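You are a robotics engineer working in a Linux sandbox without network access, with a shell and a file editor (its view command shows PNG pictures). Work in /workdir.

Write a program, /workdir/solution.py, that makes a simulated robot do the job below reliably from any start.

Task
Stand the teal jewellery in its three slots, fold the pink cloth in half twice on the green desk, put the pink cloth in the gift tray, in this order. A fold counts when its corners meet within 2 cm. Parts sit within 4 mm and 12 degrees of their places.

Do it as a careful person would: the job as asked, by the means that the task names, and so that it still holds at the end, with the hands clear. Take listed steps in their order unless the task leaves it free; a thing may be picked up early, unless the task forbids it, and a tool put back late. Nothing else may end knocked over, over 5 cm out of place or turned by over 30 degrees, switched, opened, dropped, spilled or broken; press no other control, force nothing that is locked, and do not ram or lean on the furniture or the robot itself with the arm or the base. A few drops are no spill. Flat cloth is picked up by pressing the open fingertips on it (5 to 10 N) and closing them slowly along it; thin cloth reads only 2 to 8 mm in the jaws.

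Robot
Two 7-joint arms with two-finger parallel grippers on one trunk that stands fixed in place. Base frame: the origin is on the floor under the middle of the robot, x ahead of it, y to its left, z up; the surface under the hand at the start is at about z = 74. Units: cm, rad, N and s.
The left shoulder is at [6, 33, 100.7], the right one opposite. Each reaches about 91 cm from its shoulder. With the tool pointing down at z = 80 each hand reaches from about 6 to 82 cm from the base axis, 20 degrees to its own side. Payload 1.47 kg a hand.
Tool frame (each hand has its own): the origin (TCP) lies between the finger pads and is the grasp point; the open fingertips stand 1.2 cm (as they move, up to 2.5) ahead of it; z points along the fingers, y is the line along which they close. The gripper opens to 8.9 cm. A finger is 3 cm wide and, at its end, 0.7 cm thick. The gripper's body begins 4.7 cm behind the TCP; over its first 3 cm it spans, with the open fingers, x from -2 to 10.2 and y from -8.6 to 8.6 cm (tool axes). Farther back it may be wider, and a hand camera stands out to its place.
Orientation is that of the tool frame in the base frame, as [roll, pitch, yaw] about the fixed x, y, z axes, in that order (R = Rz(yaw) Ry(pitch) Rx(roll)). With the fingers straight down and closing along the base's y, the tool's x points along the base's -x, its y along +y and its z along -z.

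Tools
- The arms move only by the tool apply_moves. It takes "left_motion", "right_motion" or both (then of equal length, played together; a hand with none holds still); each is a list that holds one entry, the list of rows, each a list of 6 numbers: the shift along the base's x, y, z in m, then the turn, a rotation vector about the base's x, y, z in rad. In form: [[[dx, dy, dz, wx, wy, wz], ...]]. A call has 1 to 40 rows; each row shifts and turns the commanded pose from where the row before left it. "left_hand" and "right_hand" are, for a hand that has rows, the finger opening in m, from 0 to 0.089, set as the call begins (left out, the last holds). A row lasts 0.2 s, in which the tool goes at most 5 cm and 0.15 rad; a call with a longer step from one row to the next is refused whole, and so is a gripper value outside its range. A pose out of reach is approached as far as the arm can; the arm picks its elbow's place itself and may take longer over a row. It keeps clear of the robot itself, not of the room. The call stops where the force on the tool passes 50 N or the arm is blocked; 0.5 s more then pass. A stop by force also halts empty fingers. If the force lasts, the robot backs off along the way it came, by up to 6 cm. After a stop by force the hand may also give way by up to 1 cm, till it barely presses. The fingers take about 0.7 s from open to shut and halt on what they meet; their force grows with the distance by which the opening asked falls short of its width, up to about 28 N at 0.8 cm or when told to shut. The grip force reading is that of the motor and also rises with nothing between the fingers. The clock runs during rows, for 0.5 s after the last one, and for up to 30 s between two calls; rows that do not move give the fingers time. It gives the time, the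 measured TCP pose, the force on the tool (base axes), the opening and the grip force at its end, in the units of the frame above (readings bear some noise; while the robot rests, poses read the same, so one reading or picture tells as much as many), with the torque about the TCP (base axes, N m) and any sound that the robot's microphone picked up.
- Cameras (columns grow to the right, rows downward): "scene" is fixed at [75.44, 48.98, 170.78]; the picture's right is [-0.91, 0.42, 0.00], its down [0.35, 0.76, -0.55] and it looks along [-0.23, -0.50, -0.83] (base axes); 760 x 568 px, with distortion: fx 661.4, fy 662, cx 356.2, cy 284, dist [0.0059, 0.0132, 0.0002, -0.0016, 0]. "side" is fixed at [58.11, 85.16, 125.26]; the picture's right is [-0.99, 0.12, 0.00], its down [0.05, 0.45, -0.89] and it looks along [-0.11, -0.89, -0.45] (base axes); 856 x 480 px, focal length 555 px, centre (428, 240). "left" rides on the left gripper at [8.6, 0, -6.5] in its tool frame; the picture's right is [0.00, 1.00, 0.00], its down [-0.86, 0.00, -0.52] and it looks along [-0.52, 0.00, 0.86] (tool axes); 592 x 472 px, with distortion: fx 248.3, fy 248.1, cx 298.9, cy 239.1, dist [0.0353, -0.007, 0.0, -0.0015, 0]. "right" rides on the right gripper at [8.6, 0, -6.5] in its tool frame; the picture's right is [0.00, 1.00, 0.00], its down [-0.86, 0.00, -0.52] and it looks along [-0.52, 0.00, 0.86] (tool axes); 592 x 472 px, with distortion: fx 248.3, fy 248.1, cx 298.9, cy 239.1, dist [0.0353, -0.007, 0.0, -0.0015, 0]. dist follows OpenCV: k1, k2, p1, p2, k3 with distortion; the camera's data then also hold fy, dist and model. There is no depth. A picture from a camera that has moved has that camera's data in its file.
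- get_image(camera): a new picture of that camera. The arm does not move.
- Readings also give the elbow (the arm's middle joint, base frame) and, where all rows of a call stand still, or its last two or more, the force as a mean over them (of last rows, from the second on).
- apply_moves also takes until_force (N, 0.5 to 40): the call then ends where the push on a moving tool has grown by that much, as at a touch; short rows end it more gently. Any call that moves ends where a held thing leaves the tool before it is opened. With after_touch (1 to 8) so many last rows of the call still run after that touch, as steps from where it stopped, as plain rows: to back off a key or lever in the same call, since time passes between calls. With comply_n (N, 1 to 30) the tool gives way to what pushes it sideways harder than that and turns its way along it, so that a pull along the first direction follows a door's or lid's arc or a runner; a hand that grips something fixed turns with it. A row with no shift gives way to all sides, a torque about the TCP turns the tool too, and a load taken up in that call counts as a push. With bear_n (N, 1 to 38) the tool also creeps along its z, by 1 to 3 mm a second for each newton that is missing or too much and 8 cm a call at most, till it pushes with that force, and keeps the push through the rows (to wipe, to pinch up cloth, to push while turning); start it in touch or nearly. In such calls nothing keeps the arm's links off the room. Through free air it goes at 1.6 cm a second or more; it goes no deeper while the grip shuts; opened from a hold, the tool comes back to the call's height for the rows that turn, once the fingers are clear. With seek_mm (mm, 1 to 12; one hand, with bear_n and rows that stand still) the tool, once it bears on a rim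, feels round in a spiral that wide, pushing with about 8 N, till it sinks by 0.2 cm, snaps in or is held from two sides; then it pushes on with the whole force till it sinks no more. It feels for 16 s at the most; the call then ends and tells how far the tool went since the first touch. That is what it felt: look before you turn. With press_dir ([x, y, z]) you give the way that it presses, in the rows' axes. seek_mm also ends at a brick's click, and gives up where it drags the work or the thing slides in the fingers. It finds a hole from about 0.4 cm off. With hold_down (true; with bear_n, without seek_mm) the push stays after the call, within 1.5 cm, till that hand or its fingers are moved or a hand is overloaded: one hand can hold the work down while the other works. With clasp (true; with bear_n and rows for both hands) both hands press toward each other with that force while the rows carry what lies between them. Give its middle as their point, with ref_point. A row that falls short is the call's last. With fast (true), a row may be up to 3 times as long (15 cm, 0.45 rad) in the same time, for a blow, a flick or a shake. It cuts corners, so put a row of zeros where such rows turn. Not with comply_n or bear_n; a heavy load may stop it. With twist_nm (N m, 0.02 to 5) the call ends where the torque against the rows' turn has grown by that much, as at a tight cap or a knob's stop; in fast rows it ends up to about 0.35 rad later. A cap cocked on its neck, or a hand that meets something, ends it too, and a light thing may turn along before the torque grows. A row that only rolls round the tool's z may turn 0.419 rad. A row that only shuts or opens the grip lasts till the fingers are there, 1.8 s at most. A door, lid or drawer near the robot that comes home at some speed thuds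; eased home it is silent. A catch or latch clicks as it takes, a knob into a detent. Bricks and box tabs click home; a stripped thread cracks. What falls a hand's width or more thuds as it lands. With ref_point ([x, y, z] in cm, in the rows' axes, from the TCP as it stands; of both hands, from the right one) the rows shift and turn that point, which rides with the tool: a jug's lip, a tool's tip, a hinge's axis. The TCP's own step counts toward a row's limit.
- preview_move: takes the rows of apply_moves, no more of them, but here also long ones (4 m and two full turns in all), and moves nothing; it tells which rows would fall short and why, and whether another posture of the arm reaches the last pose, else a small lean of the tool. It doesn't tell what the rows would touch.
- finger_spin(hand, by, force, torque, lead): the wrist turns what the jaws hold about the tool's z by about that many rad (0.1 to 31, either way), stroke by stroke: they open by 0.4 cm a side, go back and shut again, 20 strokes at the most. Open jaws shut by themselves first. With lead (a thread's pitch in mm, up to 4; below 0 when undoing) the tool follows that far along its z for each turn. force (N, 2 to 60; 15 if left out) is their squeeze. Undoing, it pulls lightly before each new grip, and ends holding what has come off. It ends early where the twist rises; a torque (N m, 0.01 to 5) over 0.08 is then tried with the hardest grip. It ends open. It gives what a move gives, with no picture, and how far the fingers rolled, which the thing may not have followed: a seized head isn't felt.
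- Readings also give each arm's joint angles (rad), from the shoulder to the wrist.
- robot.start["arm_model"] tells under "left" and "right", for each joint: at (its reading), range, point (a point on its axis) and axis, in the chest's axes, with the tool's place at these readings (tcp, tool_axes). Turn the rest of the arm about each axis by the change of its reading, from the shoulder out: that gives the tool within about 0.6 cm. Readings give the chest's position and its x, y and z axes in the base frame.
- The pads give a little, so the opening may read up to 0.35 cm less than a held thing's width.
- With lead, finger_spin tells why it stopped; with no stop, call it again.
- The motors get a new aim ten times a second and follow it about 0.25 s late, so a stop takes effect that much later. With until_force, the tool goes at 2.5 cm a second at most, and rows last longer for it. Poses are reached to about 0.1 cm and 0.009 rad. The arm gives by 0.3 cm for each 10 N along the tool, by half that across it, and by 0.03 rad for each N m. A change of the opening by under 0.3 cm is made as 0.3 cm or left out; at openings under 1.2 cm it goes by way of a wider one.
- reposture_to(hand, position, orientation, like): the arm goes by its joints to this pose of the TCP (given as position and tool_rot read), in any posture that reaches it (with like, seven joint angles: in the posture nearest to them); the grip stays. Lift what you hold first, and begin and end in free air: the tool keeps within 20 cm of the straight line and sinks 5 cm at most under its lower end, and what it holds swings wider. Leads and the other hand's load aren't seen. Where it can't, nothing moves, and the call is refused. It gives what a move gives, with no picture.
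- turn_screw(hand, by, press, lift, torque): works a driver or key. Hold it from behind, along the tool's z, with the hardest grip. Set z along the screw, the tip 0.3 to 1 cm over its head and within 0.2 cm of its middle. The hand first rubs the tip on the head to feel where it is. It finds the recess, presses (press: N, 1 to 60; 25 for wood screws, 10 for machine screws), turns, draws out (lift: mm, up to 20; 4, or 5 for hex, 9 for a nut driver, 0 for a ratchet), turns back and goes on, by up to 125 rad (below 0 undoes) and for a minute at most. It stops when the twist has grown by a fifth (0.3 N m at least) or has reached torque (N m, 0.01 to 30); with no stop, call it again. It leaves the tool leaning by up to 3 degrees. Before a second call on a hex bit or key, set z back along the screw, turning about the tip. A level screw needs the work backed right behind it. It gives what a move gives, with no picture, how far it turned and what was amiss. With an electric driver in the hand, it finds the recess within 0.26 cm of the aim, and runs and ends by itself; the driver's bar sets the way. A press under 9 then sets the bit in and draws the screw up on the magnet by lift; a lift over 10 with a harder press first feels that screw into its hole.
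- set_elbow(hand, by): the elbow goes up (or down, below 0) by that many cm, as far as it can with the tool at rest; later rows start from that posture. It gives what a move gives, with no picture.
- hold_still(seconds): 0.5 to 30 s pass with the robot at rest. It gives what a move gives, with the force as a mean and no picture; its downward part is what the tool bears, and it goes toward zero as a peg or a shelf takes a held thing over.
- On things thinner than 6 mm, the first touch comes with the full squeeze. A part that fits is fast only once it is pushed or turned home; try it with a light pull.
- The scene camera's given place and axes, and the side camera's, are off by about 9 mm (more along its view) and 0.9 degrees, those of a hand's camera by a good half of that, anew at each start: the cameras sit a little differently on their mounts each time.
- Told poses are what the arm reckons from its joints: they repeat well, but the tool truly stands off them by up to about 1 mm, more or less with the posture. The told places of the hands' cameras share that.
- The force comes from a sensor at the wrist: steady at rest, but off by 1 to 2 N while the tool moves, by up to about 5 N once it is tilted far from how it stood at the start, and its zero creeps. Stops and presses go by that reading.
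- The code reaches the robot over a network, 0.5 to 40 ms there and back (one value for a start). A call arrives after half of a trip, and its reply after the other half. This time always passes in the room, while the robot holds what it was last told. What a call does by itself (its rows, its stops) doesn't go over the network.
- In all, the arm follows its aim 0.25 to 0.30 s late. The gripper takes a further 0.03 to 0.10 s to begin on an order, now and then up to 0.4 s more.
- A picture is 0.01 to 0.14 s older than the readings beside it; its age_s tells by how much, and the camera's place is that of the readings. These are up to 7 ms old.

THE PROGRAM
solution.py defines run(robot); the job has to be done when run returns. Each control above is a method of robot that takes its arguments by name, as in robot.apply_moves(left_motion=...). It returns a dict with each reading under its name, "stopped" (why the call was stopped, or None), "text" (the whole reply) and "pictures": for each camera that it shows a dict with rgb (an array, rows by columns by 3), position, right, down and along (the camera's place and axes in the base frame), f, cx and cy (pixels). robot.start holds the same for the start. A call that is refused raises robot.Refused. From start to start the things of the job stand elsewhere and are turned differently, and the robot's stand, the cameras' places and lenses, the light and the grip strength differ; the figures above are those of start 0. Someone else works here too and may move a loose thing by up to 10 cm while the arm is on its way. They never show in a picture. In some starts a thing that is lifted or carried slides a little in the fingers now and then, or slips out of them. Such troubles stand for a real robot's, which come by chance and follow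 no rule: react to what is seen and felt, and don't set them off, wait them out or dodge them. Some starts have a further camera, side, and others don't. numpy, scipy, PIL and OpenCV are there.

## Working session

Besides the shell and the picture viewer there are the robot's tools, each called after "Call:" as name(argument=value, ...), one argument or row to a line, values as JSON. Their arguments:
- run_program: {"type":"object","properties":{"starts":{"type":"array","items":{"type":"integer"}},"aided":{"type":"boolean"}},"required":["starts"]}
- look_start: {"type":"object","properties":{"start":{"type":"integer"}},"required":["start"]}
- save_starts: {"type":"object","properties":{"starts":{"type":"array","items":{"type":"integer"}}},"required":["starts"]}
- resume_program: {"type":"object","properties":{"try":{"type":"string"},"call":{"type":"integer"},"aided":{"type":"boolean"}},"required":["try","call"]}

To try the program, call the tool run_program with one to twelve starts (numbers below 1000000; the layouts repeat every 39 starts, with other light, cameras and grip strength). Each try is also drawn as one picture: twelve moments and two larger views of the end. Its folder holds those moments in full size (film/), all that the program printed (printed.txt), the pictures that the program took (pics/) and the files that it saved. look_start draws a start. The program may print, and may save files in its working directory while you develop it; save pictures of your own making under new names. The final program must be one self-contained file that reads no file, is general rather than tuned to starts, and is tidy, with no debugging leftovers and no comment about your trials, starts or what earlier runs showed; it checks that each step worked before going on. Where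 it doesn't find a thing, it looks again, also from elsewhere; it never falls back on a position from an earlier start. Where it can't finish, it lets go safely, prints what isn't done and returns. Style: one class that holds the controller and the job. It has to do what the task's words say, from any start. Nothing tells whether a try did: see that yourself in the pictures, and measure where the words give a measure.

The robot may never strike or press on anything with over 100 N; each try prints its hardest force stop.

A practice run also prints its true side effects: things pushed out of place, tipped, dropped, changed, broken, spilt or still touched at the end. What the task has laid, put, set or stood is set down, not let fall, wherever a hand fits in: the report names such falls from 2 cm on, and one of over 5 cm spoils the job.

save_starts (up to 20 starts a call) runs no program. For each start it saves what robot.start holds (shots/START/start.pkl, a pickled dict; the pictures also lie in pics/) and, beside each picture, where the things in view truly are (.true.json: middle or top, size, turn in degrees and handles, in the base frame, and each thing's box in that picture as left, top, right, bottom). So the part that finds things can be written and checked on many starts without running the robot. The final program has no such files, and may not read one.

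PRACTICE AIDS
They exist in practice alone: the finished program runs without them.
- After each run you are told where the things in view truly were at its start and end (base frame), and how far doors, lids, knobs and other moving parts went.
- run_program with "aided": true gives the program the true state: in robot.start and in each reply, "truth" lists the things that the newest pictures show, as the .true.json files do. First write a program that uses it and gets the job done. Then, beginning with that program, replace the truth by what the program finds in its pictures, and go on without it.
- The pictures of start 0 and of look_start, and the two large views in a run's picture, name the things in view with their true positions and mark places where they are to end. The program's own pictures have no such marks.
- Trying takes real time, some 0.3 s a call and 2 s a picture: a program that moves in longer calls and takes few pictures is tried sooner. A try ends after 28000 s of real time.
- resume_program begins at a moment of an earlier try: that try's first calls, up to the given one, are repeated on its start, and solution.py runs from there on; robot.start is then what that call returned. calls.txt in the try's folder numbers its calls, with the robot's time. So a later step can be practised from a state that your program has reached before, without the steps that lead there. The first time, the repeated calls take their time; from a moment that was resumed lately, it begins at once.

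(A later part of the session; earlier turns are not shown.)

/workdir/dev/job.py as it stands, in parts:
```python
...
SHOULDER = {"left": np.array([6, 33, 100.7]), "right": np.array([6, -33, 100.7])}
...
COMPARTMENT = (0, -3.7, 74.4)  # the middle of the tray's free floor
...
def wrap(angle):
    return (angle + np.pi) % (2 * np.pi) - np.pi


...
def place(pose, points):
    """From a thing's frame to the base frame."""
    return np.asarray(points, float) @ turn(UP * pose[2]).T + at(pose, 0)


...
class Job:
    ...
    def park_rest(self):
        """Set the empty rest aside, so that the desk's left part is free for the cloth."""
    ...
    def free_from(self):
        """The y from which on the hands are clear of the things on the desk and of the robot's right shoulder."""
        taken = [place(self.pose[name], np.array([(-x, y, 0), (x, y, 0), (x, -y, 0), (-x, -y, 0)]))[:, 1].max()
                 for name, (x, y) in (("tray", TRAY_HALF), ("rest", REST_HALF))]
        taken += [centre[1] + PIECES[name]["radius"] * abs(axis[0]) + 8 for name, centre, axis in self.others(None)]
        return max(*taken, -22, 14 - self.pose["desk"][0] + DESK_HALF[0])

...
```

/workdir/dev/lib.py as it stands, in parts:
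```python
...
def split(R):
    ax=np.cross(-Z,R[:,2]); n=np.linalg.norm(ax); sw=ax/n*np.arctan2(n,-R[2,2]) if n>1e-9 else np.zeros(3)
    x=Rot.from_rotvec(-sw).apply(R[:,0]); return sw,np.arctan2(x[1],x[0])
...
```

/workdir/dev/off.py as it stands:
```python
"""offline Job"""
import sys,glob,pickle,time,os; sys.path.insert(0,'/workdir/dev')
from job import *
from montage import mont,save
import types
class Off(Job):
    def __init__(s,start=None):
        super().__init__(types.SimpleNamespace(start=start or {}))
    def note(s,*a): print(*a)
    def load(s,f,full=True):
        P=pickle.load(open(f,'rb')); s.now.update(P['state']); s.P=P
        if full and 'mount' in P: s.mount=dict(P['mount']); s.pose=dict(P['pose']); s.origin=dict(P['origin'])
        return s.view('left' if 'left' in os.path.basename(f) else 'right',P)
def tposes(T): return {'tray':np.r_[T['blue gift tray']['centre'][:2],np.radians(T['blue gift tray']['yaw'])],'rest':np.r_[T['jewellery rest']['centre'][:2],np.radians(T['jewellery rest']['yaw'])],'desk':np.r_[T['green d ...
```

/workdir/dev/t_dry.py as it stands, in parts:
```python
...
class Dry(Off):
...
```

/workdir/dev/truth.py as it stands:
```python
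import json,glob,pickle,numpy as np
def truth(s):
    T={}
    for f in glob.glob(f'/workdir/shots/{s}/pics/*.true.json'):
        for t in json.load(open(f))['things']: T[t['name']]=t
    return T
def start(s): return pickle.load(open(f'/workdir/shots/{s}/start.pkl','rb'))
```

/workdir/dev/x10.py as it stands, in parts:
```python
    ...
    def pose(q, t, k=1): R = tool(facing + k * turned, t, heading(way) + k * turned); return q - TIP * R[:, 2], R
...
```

```bash
cd /workdir/dev; cat part_motion.py part_tail.py part_debug.py; sed -n 120,177p part_head.py
```

```text
    # ---------------------------------------------------------------- motion

    def call(self, control, **arguments):
        reply = getattr(self.robot, control)(**arguments)
        self.now.update(reply)
        return reply

    def position(self, hand):
        return np.array(self.now[hand + "_position"], float)

    def axes(self, hand):
        return Rotation.from_euler("xyz", self.now[hand + "_tool_rot"]).as_matrix()

    def opening(self, hand):
        return self.now[hand + "_gripper_width"]

    def force(self, hand):
        return np.array(self.now[hand + "_ft_force"], float)

    def spare_room(self, position, axes, opening):
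        """How far the hand stays from the wall behind the desk and from the sill that stands out of it."""
        if "desk" not in self.pose:
            return np.full(np.shape(position)[:-1], np.inf)
        points = position[..., None, :] + hull(opening) @ np.swapaxes(axes, -1, -2)
        wall = self.pose["desk"][0] + DESK_HALF[0] - np.interp(points[..., 2], [89, 93], [0.3, 6.2])
        return (wall - points[..., 0]).min(-1)

    def spare(self, hand, position, axes, opening=OPEN, rise=0.0):
        """The least that the arm's reach and the room leave over, at a pose and on the way up from it."""
        if abs(wrap(swing_and_facing(axes)[1] - bearing(hand, position))) > 2.6:
            return -np.inf
        return min(min(spare_reach(hand, p, axes), self.spare_room(p, axes, opening))
                   for p in (position, position + rise * UP))

    def waypoints(self, hand, path):
        """A path as rows of position, swing and facing, turning so that the wrist stays within its range."""
        position, (swing, facing) = self.position(hand), swing_and_facing(self.axes(hand))
        wound = bearing(hand, position) + SIDE[hand] * self.now[hand + "_joint angles"][6]
        keys = [np.r_[position, swing, wound + wrap(facing - wound)]]
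        for position, axes in path:
            if axes is None:
                keys.append(np.r_[position, keys[-1][3:]])
            else:
                swing, facing = swing_and_facing(axes)
                straight = bearing(hand, position)
                keys.append(np.r_[position, swing, straight + wrap(facing - straight)])
        return np.array(keys)

    def rows(self, paths, step, width):
        """Rows of equal number for the hands, bent where they would come too near the wall or the end of reach."""
        keys = {hand: self.waypoints(hand, path) for hand, path in paths.items()}
        rows = {hand: [] for hand in paths}
        for leg in range(len(next(iter(paths.values())))):
            count = max(max(np.linalg.norm(k[leg + 1, :3] - k[leg, :3]) / step,
                            np.linalg.norm(k[leg + 1, 3:] - k[leg, 3:]) / 0.13) for k in keys.values())
            count = max(int(np.ceil(count)), 1)
            while True:
                steps = {}
                for hand, k in keys.items():
                    line = np.linspace(k[leg], k[leg + 1], count + 1)
                    turns = Rotation.from_rotvec(line[:, 3:6]) * Rotation.from_rotvec(line[:, 6:] * UP)
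                    first = 1 if leg == 0 else 0
                    points, axes = line[first:, :3], turns.as_matrix()[first:] * [1, -1, -1]
                    points[:, 0] += np.minimum(self.spare_room(points, axes, max(self.opening(hand), width)) - 0.7, 0)
                    outward = (points - SHOULDER[hand]) * [1, 1, 0]
                    outward /= np.linalg.norm(outward, axis=1, keepdims=True)
                    points += 1.1 * np.minimum(spare_stretch(hand, points, axes), 0)[:, None] * outward
                    steps[hand] = np.c_[np.diff(line[:, :3], axis=0) / 100, (turns[1:] * turns[:-1].inv()).as_rotvec()]
                if all(np.linalg.norm(s.reshape(-1, 2, 3), axis=2).max(0) @ [0, 1] < 0.148
                       and np.linalg.norm(s[:, :3], axis=1).max() < 0.049 for s in steps.values()) or count > 200:
                    break
                count += 1
            for hand in rows:
                rows[hand] += steps[hand].tolist()
        return rows

    def move(self, paths, step=4.5, width=None, **options):
        """Move hands along paths of (position, axes or None); true if nothing stopped them."""
        rows = self.rows(paths, step, width or 0)
        for first in range(0, len(next(iter(rows.values()))), 40):
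            arguments = dict(options)
            for hand in rows:
                arguments[hand + "_motion"] = [rows[hand][first:first + 40]]
                if width is not None:
                    arguments[hand + "_hand"] = width / 100
            if self.call("apply_moves", **arguments)["stopped"]:
                return False
        return True

    def go(self, hand, *path, **options):
        return self.move({hand: path}, **options)

    def shift(self, hand, by, **options):
        return self.go(hand, (self.position(hand) + by, None), **options)

    def grip(self, hands, width, rows=3, **options):
        for hand in hands:
            options[hand + "_motion"] = [[[0.0] * 6] * rows]
            if width is not None:
                options[hand + "_hand"] = width / 100
        self.call("apply_moves", **options)

    def arrived(self, hand, position, within=0.5):
        return np.linalg.norm(self.position(hand) - position) < within

    def travel(self, goals, height=None, **options):
        """Bring hands to (position, axes) by way of a safe height, or of the higher end."""
        paths = {}
        for hand, (position, axes) in goals.items():
            here = self.position(hand)
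            floor = max(here[2], position[2]) if height is None else height
            paths[hand] = [(at(here, max(here[2], min(floor, 90))), None),
                           (at(position, max(position[2], min(floor, 90))), axes), (position, axes)]
        self.move(paths, **options)
        return all(self.arrived(hand, goal[0]) for hand, goal in goals.items())

    def unwind(self, hand, position, axes):
        """Go by the joints to a pose in free air, in the posture with the elbow up and no twist in the arm."""
        straight, side = bearing(hand, position), SIDE[hand]
        like = [-side * straight, 0, 0, 2, 0, 1, side * wrap(swing_and_facing(axes)[1] - straight)]
        try:
            self.call("reposture_to", hand=hand, position=position.tolist(), like=like,
                      orientation=Rotation.from_matrix(axes).as_euler("xyz").tolist())
        except self.robot.Refused:
            self.go(hand, (position, axes))

    def twisted(self, hand):
        joints = self.now[hand + "_joint angles"]
        return abs(joints[2]) > 0.8 or abs(joints[4]) > 1.5 or joints[5] < 0

    def go_home(self, *hands):
        if hands:
            self.travel({hand: (HOME[hand], tool(0)) for hand in hands})
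        for hand in hands:
            if self.twisted(hand) or not self.arrived(hand, HOME[hand]):
                self.unwind(hand, HOME[hand], tool(0))

    def viewpoint(self, hand, target, facing, distance):
        """A pose whose fingers point at the target from that distance, as upright as reach and room allow."""
        toward = bearing(hand, target)
        options = [tool(facing, tilt, toward) for tilt in np.radians(np.arange(0, 51, 5))]
        axes = max(options, key=lambda a: min(self.spare(hand, target - distance * a[:, 2], a), 2.5))
        return target - distance * axes[:, 2], axes

    # ------------------------------------------------------------------- job

    def let_go(self):
        """Lower whatever the hands still hold till it touches, and release it."""
        for hand in SIDE:
            if self.opening(hand) > 0.11 and self.now[hand + "_gripper_force"] > 6:
                self.go(hand, (at(self.position(hand), DESK_Z + TIP), None), step=0.5, until_force=3)
                self.grip([hand], min(self.opening(hand) + 2, OPEN))
                self.shift(hand, 9 * UP)

    def attempt(self, *steps):
        """Take steps in their order; where one can't be finished, let go and leave out the rest."""
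        try:
            for step in steps:
                step()
            return True
        except (RuntimeError, self.robot.Refused) as trouble:
            print(f"Stopped: {trouble}.")
            self.let_go()
            return False

    def run(self):
        finished = self.attempt(self.survey, self.stand_jewellery, self.park_rest, self.fold_and_pack)
        self.attempt(self.put_back)
        if finished:
            self.attempt(self.stand_jewellery)
        self.go_home(*SIDE)
        undone = [f"stand the {name} in its slot" for name in PIECES if name not in self.seated]
        undone += [step for step, done in self.done.items() if not done]
        undone += [f"put the {name} back" for name in self.origin]
        print(f"Not done: {'; '.join(undone)}." if undone else "The job is done.")


def run(robot):
    Job(robot).run()

import pickle, time, traceback
np.set_printoptions(precision=2, suppress=True, linewidth=200)
class Dev(Job):
    def __init__(self, robot):
        super().__init__(robot); self.n = 0; self.T = {}; self.calls = 0; self.t0 = time.time()
        self.f = open('log.txt', 'w', buffering=1); self.see(robot.start)
    def see(self, o):
        if o.get('truth'): self.T.update({t['name']: t for t in o['truth']})
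    def note(self, *a):
        print(f"{self.now['clock']:6.1f} #{self.calls}", *[np.round(x, 2) if isinstance(x, (float, np.ndarray)) else x for x in a], file=self.f)
    def call(self, control, **k):
        o = super().call(control, **k); self.see(o); self.calls += 1
        hs = [h for h in SIDE if h + '_motion' in k or k.get('hand') == h]
        for h in hs:
            print(f"   {self.now['clock']:6.1f} #{self.calls} {control[:5]} {h[0]} n{len(k.get(h + '_motion', [[]])[0])}", self.position(h), 'F', self.force(h), 'w', self.opening(h), self.now[h + '_gripper_force'],
                  'q', np.array(self.now[h + '_joint angles']), (o.get('stopped') or '')[:70], *[l[:110] for l in o['text'].split('\n') if 'reach' in l or 'sound' in l or 'heard' in l or 'short' in l], file=self.f)
        return o
    def view(self, hand, shot):
        v = super().view(hand, shot); self.n += 1; v['n'] = self.n
        cv2.imwrite(f'p{self.n:03d}_{hand}.jpg', shot['rgb'][..., ::-1], [cv2.IMWRITE_JPEG_QUALITY, 92])
        state = {k: x for k, x in self.now.items() if k.startswith(('left_', 'right_', 'clock'))}
        pickle.dump(dict(shot, hand=hand, state=state, truth=dict(self.T), mount=dict(self.mount), pose=dict(self.pose), origin=dict(self.origin), calls=self.calls), open(f'p{self.n:03d}_{hand}.pkl', 'wb'))
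        c = self.T.get('pink cloth')
        for nm in PIECES:
            t = self.T.get('teal resin ' + nm)
            if t and hand == 'right' and np.linalg.norm(np.array(t['centre']) - self.position(hand)) < 7: self.note('true offset', nm, (np.array(t['centre']) - self.position(hand)) @ self.axes(hand), t['tilt'])
        self.note('pic', self.n, hand, *([c['own_corners'], c['lies_open']] if c and self.cloth_log else []))
        return v
    V = dict(w1=7, n1=2.3, s1=-0.5, w2=7, n2=2.3, s2=-0.1, t2=0.2, b2=5, up=0.85, low=3.2, pk='D', gx=2.2, gy=[1.0, 3.1, 5.2, 7.2], pw=5.2, ph=0.6, pu=1.6, trails=[25, 15, 5, -10], tb=2,
             R=((-14, 19), (-13, 13), (-10, 12.4), (-7.5, 10.2), (-6.5, 7.5), (-5, 4.5), (-3, 2.5), (-1, 1), (4.5, 1.0)),
             D=((-24, 15), (-19, 11.2), (-14, 7.5), (-10, 5.5), (-7, 4), (-3, 2), (4.5, 1.0)))
    cloth_log = False; k = 0; peeks = False
    def peek(self):
        self.note('peek', self.corners().round(1).tolist(), *[np.r_[self.fingertips(h), self.force(h)] for h in self.holding()])
        if not self.peeks: return
        cam = self.peeks if isinstance(self.peeks, str) else 'side' if 'side' in self.robot.start['pictures'] else 'scene'
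        self.k += 1; cv2.imwrite(f'c{self.k:02d}_{cam}.jpg', self.call('get_image', camera=cam)['pictures'][cam]['rgb'][..., ::-1])
    @staticmethod
    def area(outline): return cv2.contourArea(np.float32(outline[:, :2]))
    def corners(self): return np.array(self.T['pink cloth']['own_corners']) if 'pink cloth' in self.T else np.zeros((0, 3))
    top = None; story = []
    def px(self, p): return int((self.top_c[1] + 25 - p[1]) * 8), int((self.top_c[0] + 25 - p[0]) * 8)
    def save_top(self): cv2.imwrite(self.top_f, self.top[..., ::-1])
    def cloth_outline(self, views, *a, **k):
        o = super().cloth_outline(views, *a, **k)
        c = self.top_c = np.array([self.pose['desk'][0], self.bench()[1] if o is None else o[:, 1].mean()])
        im = self.top = np.ascontiguousarray(self.from_above(views[0], c - 25, c + 25, 0.125, 74.2, 'rgb')[1][::-1, ::-1].clip(0, 255).astype(np.uint8))
        if o is not None:
            for p in o[::4]: cv2.circle(im, self.px(p), 0, (255, 255, 255), -1)
            for t in self.tips(o): cv2.circle(im, self.px(t['point']), 3, (255, 255, 0), 1)
            cv2.putText(im, f"{self.area(o) / CLOTH ** 2:.2f}", (330, 22), 0, 0.7, (255, 255, 255), 2)
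        for i, q in enumerate(self.corners()): cv2.circle(im, self.px(q), 2, (0, 0, 255), -1); cv2.putText(im, str(i), self.px(q), 0, 0.6, (0, 0, 255), 2)
        self.k += 1; self.top_f = f'c{self.k:02d}_top.jpg'; self.save_top()
        pickle.dump(dict(outline=o, corners=self.corners(), pose=dict(self.pose), pics=[v['n'] for v in views], calls=self.calls), open(self.top_f[:-3] + 'pkl', 'wb'))
        self.note('TOP', self.k, None if o is None else self.area(o) / CLOTH ** 2, self.corners().round(1).tolist(), self.gaps() if len(self.corners()) else '')
        self.story.append(None if o is None else round(self.area(o) / CLOTH ** 2, 2))
        return o
    def pinch(self, poses, opening, *a, **k):
        if self.top is not None:
            for h, (p, R) in poses.items():
                for sd in (-1, 1): cv2.line(self.top, *[self.px(p + R @ [x, sd * opening / 2, TIP]) for x in (-1.5, 1.5)], (0, 255, 0) if h == 'left' else (0, 255, 255), 2)
            self.save_top()
        r = super().pinch(poses, opening, *a, **k); self.note('PINCH', r, *[self.opening(h) for h in poses]); return r
    def restore(self, run):
        import glob
        P = pickle.load(open(sorted(glob.glob(f'/workdir/runs/{run}/p[0-9]*.pkl'))[-1], 'rb'))
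        self.mount, self.pose, self.origin = P['mount'], P['pose'], P['origin']
    def variant(self):
        import json
        V = json.load(open('/workdir/dev/variants.json')); json.dump(V[1:], open('/workdir/dev/variants.json', 'w')); return V[0]
    def gaps(self):
        C = self.corners()[:, :2]; return [round(float(np.linalg.norm(C[i] - C[k])), 1) for i, k in ((0, 1), (1, 2), (2, 3), (3, 0), (0, 2), (1, 3))]
    def quick_start(self):
        HOLDS['rest'] = (6.0, [((4, 0, 74.4), 0), ((7, 0, 74.4), np.pi)])
        self.survey(); self.go_home('left'); self.park_rest(); self.note('bench', self.bench())
    def calibrate(self, views):
        super().calibrate(views); self.note('mount', self.mount, self.pose)
def run(robot):
    job = Dev(robot)
    try: MAIN(job)
    except Exception: traceback.print_exc(file=job.f); print(traceback.format_exc()[-400:])
    job.note('real', time.time() - job.t0)
def MAIN(job): job.run()
    return np.sqrt(5.5 ** 2 - (opening / 2 - 0.85) ** 2) - 3


def hull(opening):
    """The outermost points of a hand, in the tool frame."""
    return np.r_[HAND_HULL, KNUCKLES * [1, 6.5 + opening / 4, 1]]


def tips_on(point, axes):
    """The tool pose that has the lowest edge of the shut fingertips at a point."""
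    return point - axes @ [np.clip(-7.5 * axes[2, 0], -FINGER, FINGER), 0, TIP], axes


def swing_and_facing(axes):
    swing = np.cross(-UP, axes[:, 2])
    size = np.linalg.norm(swing) + 1e-12
    swing *= np.arctan2(size, -axes[2, 2]) / size
    return swing, heading(turn(-swing) @ axes[:, 0])


def bearing(hand, point):
    return heading(point[:2] - SHOULDER[hand][:2])


def spare_stretch(hand, position, axes):
    """How much farther the arm could stretch."""
    to_shoulder = SHOULDER[hand] - (position - WRIST * axes[..., 2])
    across = np.linalg.norm(np.cross(to_shoulder, axes[..., 2]), axis=-1)
    return 64.8 - np.hypot(across - 7.6, (to_shoulder * axes[..., 2]).sum(-1))


def spare_reach(hand, position, axes):
    """How much farther the arm could stretch or draw in."""
    return min(spare_stretch(hand, position, axes), np.linalg.norm(position - WRIST * axes[:, 2] - SHOULDER[hand]) - 26)


def shades(rgb):
    """Redness, blueness and brightness, of which the first two hardly change with the light."""
    red, green, blue = np.moveaxis(np.log(np.asarray(rgb, np.float32) + 5), -1, 0)
    return np.stack([red - green, blue - green, green / 4], -1)


def grow(mask, pixels):
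    disc = cv2.getStructuringElement(cv2.MORPH_ELLIPSE, (2 * abs(pixels) + 1,) * 2)
    return (cv2.dilate if pixels > 0 else cv2.erode)(mask.astype(np.uint8), disc) > 0


class Job:
    def __init__(self, robot):
        self.robot = robot
        self.now = dict(robot.start)
        self.mount = {hand: np.zeros(6) for hand in SIDE}
        self.pose = {}
        self.origin = {}
        self.seated = []
        self.chance = np.random.default_rng()
        self.done = dict.fromkeys(["fold the cloth twice", "put the cloth in the tray"], False)
```

```bash
cd /workdir/dev; cat t_dry.py; cat x20.py; sed -n 208,236p part_cloth.py | head -5; grep -n "def ground" -A22 part_jewel.py; grep -n "def park_rest" -A24 part_jewel.py
```

```text
from off import *
from truth import *
class Dry(Off):
    V=Dev.V
    def note(s,*a):
        if a[0]=='plan' and a[1]<-0.5: print(n,*a)
    def peek(s): pass
    def __init__(s,T,d):
        super().__init__(); s.pose=tposes(T); s.pose['tray'][:2]+=d; s.seated=list(PIECES); s.worst={}; s.stage=''
        for h in SIDE: s.set(h,HOME[h],tool(0)); s.now[h+'_gripper_width']=0.3; s.now[h+'_ft_force']=[0,0,0]
    def set(s,h,p,R):
        s.now[h+'_position']=p; s.now[h+'_tool_rot']=Rotation.from_matrix(R).as_euler('xyz')
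        s.now[h+'_joint angles']=[0,0,0,2,0,1,SIDE[h]*wrap(swing_and_facing(R)[1]-bearing(h,p))]
    def call(s,control,**k):
        if control=='apply_moves':
            hs=[h for h in SIDE if h+'_motion' in k]
            for h in hs:
                if h+'_hand' in k: s.now[h+'_gripper_width']=max(k[h+'_hand']*100,0.3)
            for i in range(len(k[hs[0]+'_motion'][0])):
                for h in hs:
                    r=np.array(k[h+'_motion'][0][i]); p=s.position(h)+100*r[:3]; R=turn(r[3:])@s.axes(h); s.set(h,p,R)
                    B=p+np.r_[hull(s.opening(h)),[(x,0,z) for x in (3,6,9) for z in (-6.5,)]]@R.T; g=s.ground(None,B,1.0); c=(B[:,2]-g)[g>74.5]
                    for key,val in (('clear',c.min() if len(c) else 9),('reach',spare_reach(h,p,R))):
                        s.worst[s.stage,key]=min(s.worst.get((s.stage,key),(9,)),(val,h[0],str(p.round()),str(R[:,2].round(1)),round(np.degrees(swing_and_facing(R)[1]))))
        return dict(stopped=None)
    def relocate(s,name,goal,lift): s.pose[name]=goal
    def locate(s,*a): pass
def rect(c,w,d): return np.array([at(c,74)+[x*d/2,y*w/2,0] for x,y in((-1,1),(-1,-1),(1,-1),(1,1))])
rng=np.random.default_rng(int(sys.argv[1]) if len(sys.argv)>1 else 0)
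for n in range(39):
    T=truth(n); d=np.zeros(2)
    if len(sys.argv)>1:
        for _ in range(99):
            d=unit(rng.uniform(0,7))[:2]*rng.uniform(4,10); j=Dry(T,d); Q=place(j.pose['tray'],np.array([(x,y,0) for x in(-10.3,10.3) for y in(-14,14)]))
            if j.on_desk(Q,0).all() and gap_to_box(j.pose['tray'],TRAY_HALF,place(j.pose['rest'],[(x,0,0) for x in(-10,0,10)])).min()>3: break
    j=Dry(T,d)
    try: j.park_rest()
    except RuntimeError as e: print(n,e); continue
    b=j.bench(); out=[]
    taken=max(place(j.pose[name], np.array([(-x, y, 0), (x, y, 0), (x, -y, 0), (-x, -y, 0)]))[:, 1].max() for name, (x, y) in (("tray", TRAY_HALF), ("rest", REST_HALF)))
    for st,f,q in (('f1',j.first_fold,rect(b+[17,0,0],29.2,29.2)),('f2',j.second_fold,rect([b[0]+17,j.free_from()+15.5],14.6,29.2)),('pk',j.pack,rect([b[0]+11,j.free_from()+13],14.6,14.6))) if (Y2:=getattr(j,'Y2',-13)) and (Y3:=getattr(j,'Y3',-8)) else ():
        j.stage=''; j.go_home(*SIDE); j.stage=st
        if not f(q): out.append(st+' NONE')
    out+=[f'{k[0]} {k[1]} {v[0]:.1f} {v[1:]}' for k,v in j.worst.items() if k[0] and v[0]<(1 if k[1]=='clear' else -0.2)]
    if out: print(n,b[:2].round(),f'room {b[1]-taken:.0f}',out)
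class Enough(Exception): pass
LIMIT = 480
def rel(j):
    C = j.corners(); return f"{(C - C.mean(0))[:, :2].round(1).tolist()} z {np.round(C[:, 2] - 74, 1)} max {max(j.gaps())} top {j.T['pink cloth']['top_z'] - 74:.1f}"
def gap1(j):
    G = j.gaps(); return min(max(G[0], G[2]), max(G[1], G[3]))
def wrap_stage(j, name, st):
    f = getattr(j, name)
    def g(*a, **k):
        st['folding'] = name in ('first_fold', 'second_fold', 'pack')
        j.note('R', name, 'begin', j.gaps()); r = f(*a, **k); j.note('R', name, 'end', r if isinstance(r, (bool, np.bool_)) else '', rel(j))
        G = j.gaps(); j.story.append({'first_fold': f'F1={gap1(j)}', 'second_fold': f'F2={max(G)}', 'pack': f'P={max(G)}', 'packed': str(r), 'mend': 'm', 'spread': ''}[name]); return r
    setattr(j, name, g)
def MAIN(j):
    look = j.look_at_cloth; st = dict(folding=False); neat = j.neat
    def limited():
        if j.now['clock'] > LIMIT + 70 * st['folding']: raise Enough
        return look()
    def lenient(o, folds):
        r = neat(o, folds)
        if folds and not r: j.story.append('x')
        return r if folds == 0 else gap1(j) < 3.2 and max(j.gaps()) > 25 if folds == 1 else max(j.gaps()) < 3.5
    j.look_at_cloth = limited; j.neat = lenient
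    for n in ('first_fold', 'second_fold', 'pack', 'packed', 'mend', 'spread'): wrap_stage(j, n, st)
    def tell(*a): print(' '.join(str(x) for x in (*j.story, *a) if x != '').replace(' 0.', ' .')); j.story.clear()
    try:
        j.quick_start()
        while True: j.done = dict.fromkeys(j.done, False); j.fold_and_pack(); tell('OK', round(j.now['clock']))
    except Enough: tell()
    # ------------------------------------------------------ spreading the cloth

    def plan_pair(self, spots):
        """Poses that pinch two spots, with the hands turned and leaning so that they clear each other, or None."""
        grips = [(0, 0), (30, 0), (-30, 0), (60, 0), (90, 0), (-60, 0), (-90, 0), (70, -20), (90, -20)]
178:    def ground(self, name, points, margin=0.15):
179-        """The height of what stands on the desk within a margin of these points, apart from the named piece."""
180-        tray, heights = self.pose["tray"], np.full(len(points), DESK_Z)
181-        heights[gap_to_box(self.pose["rest"], REST_HALF, points) < margin] = REST_Z
182-        heights[gap_to_box(tray, TRAY_HALF, points) < margin] = RIM_Z
183-        inside = gap_to_box(tray, np.array(TRAY_HALF) - 0.4 - margin, points) == 0
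184-        heights[inside] = np.where(unplace(tray, points[inside])[:, 1] > 6.15 - margin, INSERT_Z, COMPARTMENT[2])
185-        for other, centre, axis in self.others(name):
186-            radius, width = PIECES[other]["radius"], PIECES[other]["width"]
187-            heights[gap_to_box((*centre[:2], heading(axis)), (width / 2, radius), points) < margin] = centre[2] + radius
188-        return heights
189-
190-    def headroom(self, name, position, axes, opening):
191-        """How far the tips of the opened fingers stay above what stands round a piece."""
192-        tips = [(x, side * (opening / 2 + y), tip_at(opening))
193-                for x in np.linspace(-FINGER, FINGER, 9) for y in (0, 0.4, 0.8) for side in (-1, 1)]
194-        tips = position + np.array(tips) @ axes.T
195-        return (tips[:, 2] - self.ground(name, tips)).min()
196-
197-    def take_across(self, hand, name, centre, axis):
198-        """Take a piece across its diameter, sticking out at the side; its centre in the tool frame, or None."""
199-        radius, width = PIECES[name]["radius"], PIECES[name]["width"]
200-        opening, options = min(2 * radius + 1.4, OPEN), []
415:    def park_rest(self):
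416-        """Set the empty rest aside, so that the desk's left part is free for the cloth."""
417-        desk, tray, rest = (self.pose[name] for name in ("desk", "tray", "rest"))
418-        body = [(x, y, 0) for x in (-10.5, -5, 0, 5, 10.5) for y in (-3, 3)]
419-        options = []
420-        for yaw in rest[2] + np.radians(np.arange(-90, 91, 15)):
421-            centres = np.mgrid[-22:12:1.5, -42:10:1.5, 0:1].reshape(3, -1).T + at(desk, 0)
422-            points = centres[:, None] + place((0, 0, yaw), body)
423-            free = self.on_desk(points, 1).all(1) & (gap_to_box(tray, TRAY_HALF, points).min(1) > 3)
424-            free &= np.linalg.norm(centres - at(self.seat("bangle")[0], 0), axis=1) > 13
425-            for centre, reach_left in zip(centres[free], points[free, :, 1].max(1)):
426-                cost = 3 * max(reach_left - desk[1] + 5, 0) + np.linalg.norm(centre[:2] - rest[:2]) / 5
427-                options.append((cost + abs(yaw - rest[2]), np.r_[centre[:2], yaw]))
428-        options = sorted(options, key=lambda option: option[0])[:300]
429-        options.sort(key=lambda option: option[0] + 1.5 * self.lift_between(rest, option[1]))
430-        for _, goal in options:
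431-            if self.plan_hold("rest", goal)[1] > 1:
432-                self.origin["rest"] = rest
433-                return self.relocate("rest", goal, self.lift_between(rest, goal))
434-        raise RuntimeError("there is no room to set the rest aside")
435-
436-    def put_back(self):
437-        """Return what was moved aside to where it stood."""
438-        self.go_home("left")
439-        for name, goal in list(self.origin.items()):
```

```bash
cd /workdir/dev; cat > t_room.py <<'E'
exec(open('t_dry.py').read().split("rng=")[0])
for n in range(39):
    T=truth(n); j=Dry(T,np.zeros(2)); j.park_rest(); d=j.pose['desk']; c=place(j.pose['tray'],COMPARTMENT)
    print(n,'front %.0f free %.0f left %.0f width %.0f'%(d[0]-25,j.free_from(),d[1]+44.7,d[1]+44.7-j.free_from()),'comp',(c[:2]-[d[0]-25,0]).round(),'yaw %.0f'%np.degrees(wrap(j.pose['tray'][2])),'rest',(j.pose['rest'][:2]-[d[0]-25,0]).round(),'%.0f'%np.degrees(wrap(j.pose['rest'][2])),'R %.0f'%np.linalg.norm((c-SHOULDER['right'])[:2]))
E
python3 t_room.py; grep -h "F1=\|F2=" -r ../runs/07[0-9]_*/printed.txt ../runs/08[0-9]_*/printed.txt | grep -o "F[12]=[0-9.]*" | tr '\n' ' '
```

```text
0 front 40 free -12 left 38 width 50 comp [ 24. -41.] yaw -33 rest [  8. -23.] -85 R 58
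1 front 40 free -6 left 34 width 40 comp [ 24. -20.] yaw -151 rest [  6. -29.] -84 R 60
2 front 35 free -11 left 38 width 50 comp [ 23. -35.] yaw 175 rest [ 12. -15.] -5 R 52
3 front 30 free -12 left 34 width 46 comp [ 20. -36.] yaw -14 rest [ 36. -43.] -114 R 44
4 front 30 free -11 left 29 width 40 comp [ 27. -35.] yaw 21 rest [  6. -33.] -82 R 51
5 front 40 free -22 left 24 width 46 comp [ 30. -60.] yaw 92 rest [ 12. -30.] 4 R 69
6 front 40 free -3 left 38 width 42 comp [ 30. -17.] yaw 155 rest [  6. -23.] -94 R 66
7 front 35 free -6 left 38 width 45 comp [ 25. -31.] yaw 28 rest [  8. -36.] -70 R 54
8 front 35 free -12 left 38 width 51 comp [ 23. -38.] yaw -46 rest [ 12. -15.] -179 R 52
9 front 50 free -1 left 44 width 45 comp [ 27. -31.] yaw 50 rest [12. -4.] 179 R 71
10 front 35 free -15 left 24 width 39 comp [ 19. -26.] yaw -178 rest [ 36. -47.] -101 R 48
11 front 25 free -8 left 38 width 46 comp [ 25. -22.] yaw -137 rest [  4. -23.] -92 R 46
12 front 35 free -12 left 38 width 51 comp [ 29. -39.] yaw 7 rest [  6. -23.] -89 R 58
13 front 50 free -12 left 38 width 50 comp [ 16. -42.] yaw 0 rest [ 14. -15.] 178 R 60
14 front 40 free -1 left 34 width 34 comp [ 26. -25.] yaw -48 rest [  4. -28.] -91 R 60
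15 front 30 free -7 left 38 width 46 comp [ 24. -25.] yaw -89 rest [  6. -23.] -92 R 49
16 front 30 free -4 left 34 width 37 comp [ 28. -18.] yaw 147 rest [  6. -35.] -85 R 54
17 front 35 free -11 left 38 width 50 comp [ 26. -36.] yaw 78 rest [ 22. -15.] 176 R 55
18 front 40 free -4 left 38 width 42 comp [ 20. -17.] yaw -112 rest [  6. -38.] -97 R 56
19 front 35 free -16 left 29 width 44 comp [ 23. -38.] yaw -141 rest [ 12. -24.] -148 R 52
20 front 35 free -11 left 38 width 49 comp [ 22. -25.] yaw 153 rest [ 36. -35.] -114 R 51
21 front 35 free -9 left 38 width 47 comp [ 24. -32.] yaw 59 rest [ 36. -18.] -25 R 53
22 front 50 free -9 left 34 width 42 comp [ 26. -29.] yaw 76 rest [ 15. -44.] -16 R 70
23 front 35 free -3 left 38 width 42 comp [ 29. -21.] yaw 90 rest [ 12. -39.] -25 R 59
24 front 35 free -19 left 29 width 48 comp [ 27. -43.] yaw 18 rest [  6. -39.] -86 R 57
25 front 30 free -16 left 24 width 39 comp [ 28. -44.] yaw 107 rest [ 14. -29.] 5 R 53
26 front 30 free 2 left 38 width 36 comp [ 19. -21.] yaw -14 rest [ 36. -24.] -110 R 44
27 front 25 free -9 left 38 width 47 comp [ 19. -32.] yaw -8 rest [ 36. -36.] -103 R 38
28 front 35 free -5 left 29 width 33 comp [ 22. -23.] yaw -87 rest [  6. -33.] -81 R 52
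29 front 35 free -11 left 38 width 49 comp [ 23. -24.] yaw -165 rest [  6. -26.] -83 R 53
30 front 30 free -11 left 38 width 49 comp [ 19. -26.] yaw -149 rest [ 36. -21.] -54 R 43
31 front 35 free -13 left 34 width 46 comp [ 21. -41.] yaw -7 rest [  4. -23.] -92 R 51
32 front 40 free -13 left 34 width 46 comp [ 30. -27.] yaw 136 rest [  6. -41.] -84 R 64
33 front 35 free -7 left 38 width 45 comp [ 21. -21.] yaw -121 rest [ 10. -39.] -53 R 51
34 front 40 free -15 left 29 width 43 comp [ 18. -39.] yaw -45 rest [ 36. -46.] -138 R 52
35 front 45 free 4 left 38 width 34 comp [ 28. -20.] yaw 21 rest [  9. -23.] -62 R 68
36 front 40 free -7 left 38 width 46 comp [ 28. -22.] yaw 135 rest [ 36. -39.] -133 R 63
37 front 40 free -4 left 34 width 37 comp [ 20. -27.] yaw -18 rest [ 36. -37.] -102 R 55
38 front 25 free -11 left 29 width 39 comp [ 28. -46.] yaw 74 rest [ 33. -28.] -23 R 49
F1=0.9 F1=2.2 F2=6.2 F1=1.8 F2=7.1 F1=1.0 F2=27.7 F1=1.3 F2=3.0 F1=1.6 F1=0.5 F2=3.0 F1=2.2 F2=1.7 F1=2.1 F2=2.2 F1=1.6 F2=1.5 F1=2.8 F2=10.1 F1=2.1 F2=5.4 F1=0.5 F2=28.2 F2=29.1 F2=5.1 F1=2.1 F2=4.4 F1=0.9 F2=1.8 F1=1.0 F2=1.7 F1=25.5 F1=3.5 F1=2.9 F1=0.9 F2=6.5 F1=25.3 F1=3.3 F1=25.5 F1=24.0 F1=0.2 F2=1.9 F1=25.9 F1=1.1 F2=3.9 F1=1.2 F2=5.2 F1=24.2 F1=26.4 F1=25.0 F1=26.0 F1=26.2 F1=1.1 F2=3.7 
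```

```bash
cd /workdir/dev; cat ../runs/102_*/printed.txt | cut -c1-420; grep -n "def locate" -A22 part_vision.py; grep -n "first_fold\|TOP\|PINCH" ../runs/064_start221/log.txt | cut -c1-170 | tail -12; cat x23.py
```

```text
{'legs': [[[45, 15, 9, 0, 0, -10], [41, 12, 22, 0, 0, -30]], [[27.3, -16.0, 22.4, -14, 0, -30]], [[31.4, -16.0, 15.4, -14, 10, -25], [36.7, -15.2, 9.4, -14, 10, -10], [42.0, -14.6, 6.4, -14, 10, 0], [46.9, -15.8, 4.4, -14, 10, 0], [53.2, -17.4, 3.1999999999999997, -14, 10, 0]]]}
[46.96 15.85 77.  ] 1.5722032885073114
   [[-0.7, 0.1], [0.6, -0.2], [0.6, 0.1], [-0.5, 0.0]] z [13.5 13.3 12.8 12.7] max 1.3 top 25.4 0.36 [-0.4 -0.3  0.6]
   [[-0.5, 0.1], [0.5, -0.2], [0.5, 0.1], [-0.4, 0.0]] z [13.9 13.8 13.3 13. ] max 1.0 top 25.8 0.36 [-0.6 -0.8  0.3]
   [[0.0, 0.2], [0.2, -0.4], [0.1, 0.1], [-0.3, 0.0]] z [0.6 0.5 0.5 0.6] max 0.6 top 6.2 0.36 [-0.5 -0.2 -0.1]
P [[0.0, 0.3], [0.2, -0.4], [0.1, 0.1], [-0.3, 0.1]] z [0.6 0.5 0.5 0.6] max 0.7 top 2.5
202:    def locate(self, name, hand):
203-        """Find the rest or the tray anew: from above its last place, then from across the desk."""
204-        middle = self.pose["desk"][1]
205-        poses = [self.overview(hand, middle + SIDE[hand] * y) for y in (20, 5, 32)]
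206-        if name in self.pose:
207-            target = at(self.pose[name], DESK_Z)
208-            poses.insert(0, self.viewpoint(hand, target, bearing(hand, target), 24))
209-        for goal in poses:
210-            self.travel({hand: goal})
211-            pose = self.search(self.picture(hand), name)
212-            if pose is not None:
213-                self.pose[name] = pose
214-                return
215-        raise RuntimeError(f"the {name} was not found")
216-
217-    def survey(self):
218-        """Find the desk, the rest and the tray, and learn how the hand cameras sit on their mounts."""
219-        views = [self.view(hand, self.now["pictures"][hand]) for hand in SIDE]
220-        for ahead, aside, tilt in ((36, 22, 20), (32, 32, 35), (44, 16, 10)):
221-            for hand in SIDE:
222-                self.unwind(hand, np.array([ahead, aside * SIDE[hand], 105.0]), tool(0, np.radians(tilt)))
223-                views.append(self.picture(hand))
224-            desk = self.find_desk(views)
355: 404.1 #187 PINCH ['left', 'right'] 0.25 0.25
380: 430.2 #200 TOP 10 0.97 [[35.1, 5.9, 74.1], [35.2, 35.0, 74.1], [64.0, 35.2, 74.2], [62.5, 7.2, 74.1]] [29.1, 28.8, 28.0, 27.4, 41.2, 39.0]
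382: 430.2 #200 R first_fold begin [29.1, 28.8, 28.0, 27.4, 41.2, 39.0]
395: 445.4 #206 PINCH ['left', 'right'] 0.21 0.25
406: 460.2 #211 R first_fold end True [[-14.5, 0.3], [14.6, 0.0], [14.5, 0.1], [-14.6, -0.5]] z [0.1 0.1 0.1 0.1] max 29.2
412: 464.9 #215 TOP 11 0.5 [[32.4, 20.4, 74.1], [61.5, 20.1, 74.1], [61.4, 20.2, 74.1], [32.3, 19.6, 74.1]] [29.1, 0.1, 29.1, 0.8, 29.0, 29.2]
428: 480.1 #221 PINCH ['left', 'right'] 0.25 0.25
444: 498.4 #229 TOP 12 0.29 [[34.7, 19.4, 74.7], [34.8, 18.5, 74.8], [31.4, 13.8, 74.4], [30.9, 12.7, 74.5]] [0.9, 5.8, 1.2, 7.7, 6.5, 7.0]
461: 510.2 #235 PINCH ['right'] 0.0 0.4
468: 518.5 #241 PINCH ['left'] 1.01
491: 554.9 #258 TOP 13 0.35 [[36.3, 14.7, 74.2], [48.8, 15.2, 77.7], [54.9, 19.4, 74.1], [43.6, 20.8, 74.1]] [12.5, 7.4, 11.4, 9.5, 19.2, 7.6]
506: 570.0 #264 PINCH ['left', 'right'] 0.36 0.36
def rel(j, ref=None):
    C = j.corners(); ref = C.mean(0) if ref is None else ref
    return f"{(C - ref)[:, :2].round(1).tolist()} z {np.round(C[:, 2] - 74, 1)} max {max(j.gaps())} top {j.T['pink cloth']['top_z'] - 74:.1f}"
def MAIN(j):
    v = j.variant(); j.restore(v['run']); j.V = dict(j.V, **v)
    P = pickle.load(open(f"/workdir/runs/{v['run']}/{v['top']}_top.pkl", 'rb')); j.pose = P['pose']
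    print({k: x for k, x in v.items() if k not in ('run', 'top')}); Q = j.quadrangle(P['outline'])
    j.tamp(Q[1], Q[2]); print('T1', rel(j))
    j.second_fold(j.quadrangle(j.look_at_cloth())); print('F2', rel(j))
    Q = j.quadrangle(j.look_at_cloth())
    if v.get('tamp2'):
        j.tamp(Q[2], Q[3]); print('T2', rel(j)); Q = j.quadrangle(j.look_at_cloth())
    j.peeks = 'right'; peek = j.peek
    def p2(): peek(); print('  ', rel(j), *[np.r_[j.opening(h), j.force(h)].round(2) for h in j.holding()])
    j.peek = p2
    j.pack(Q); print('P', rel(j)); print(j.packed())
```

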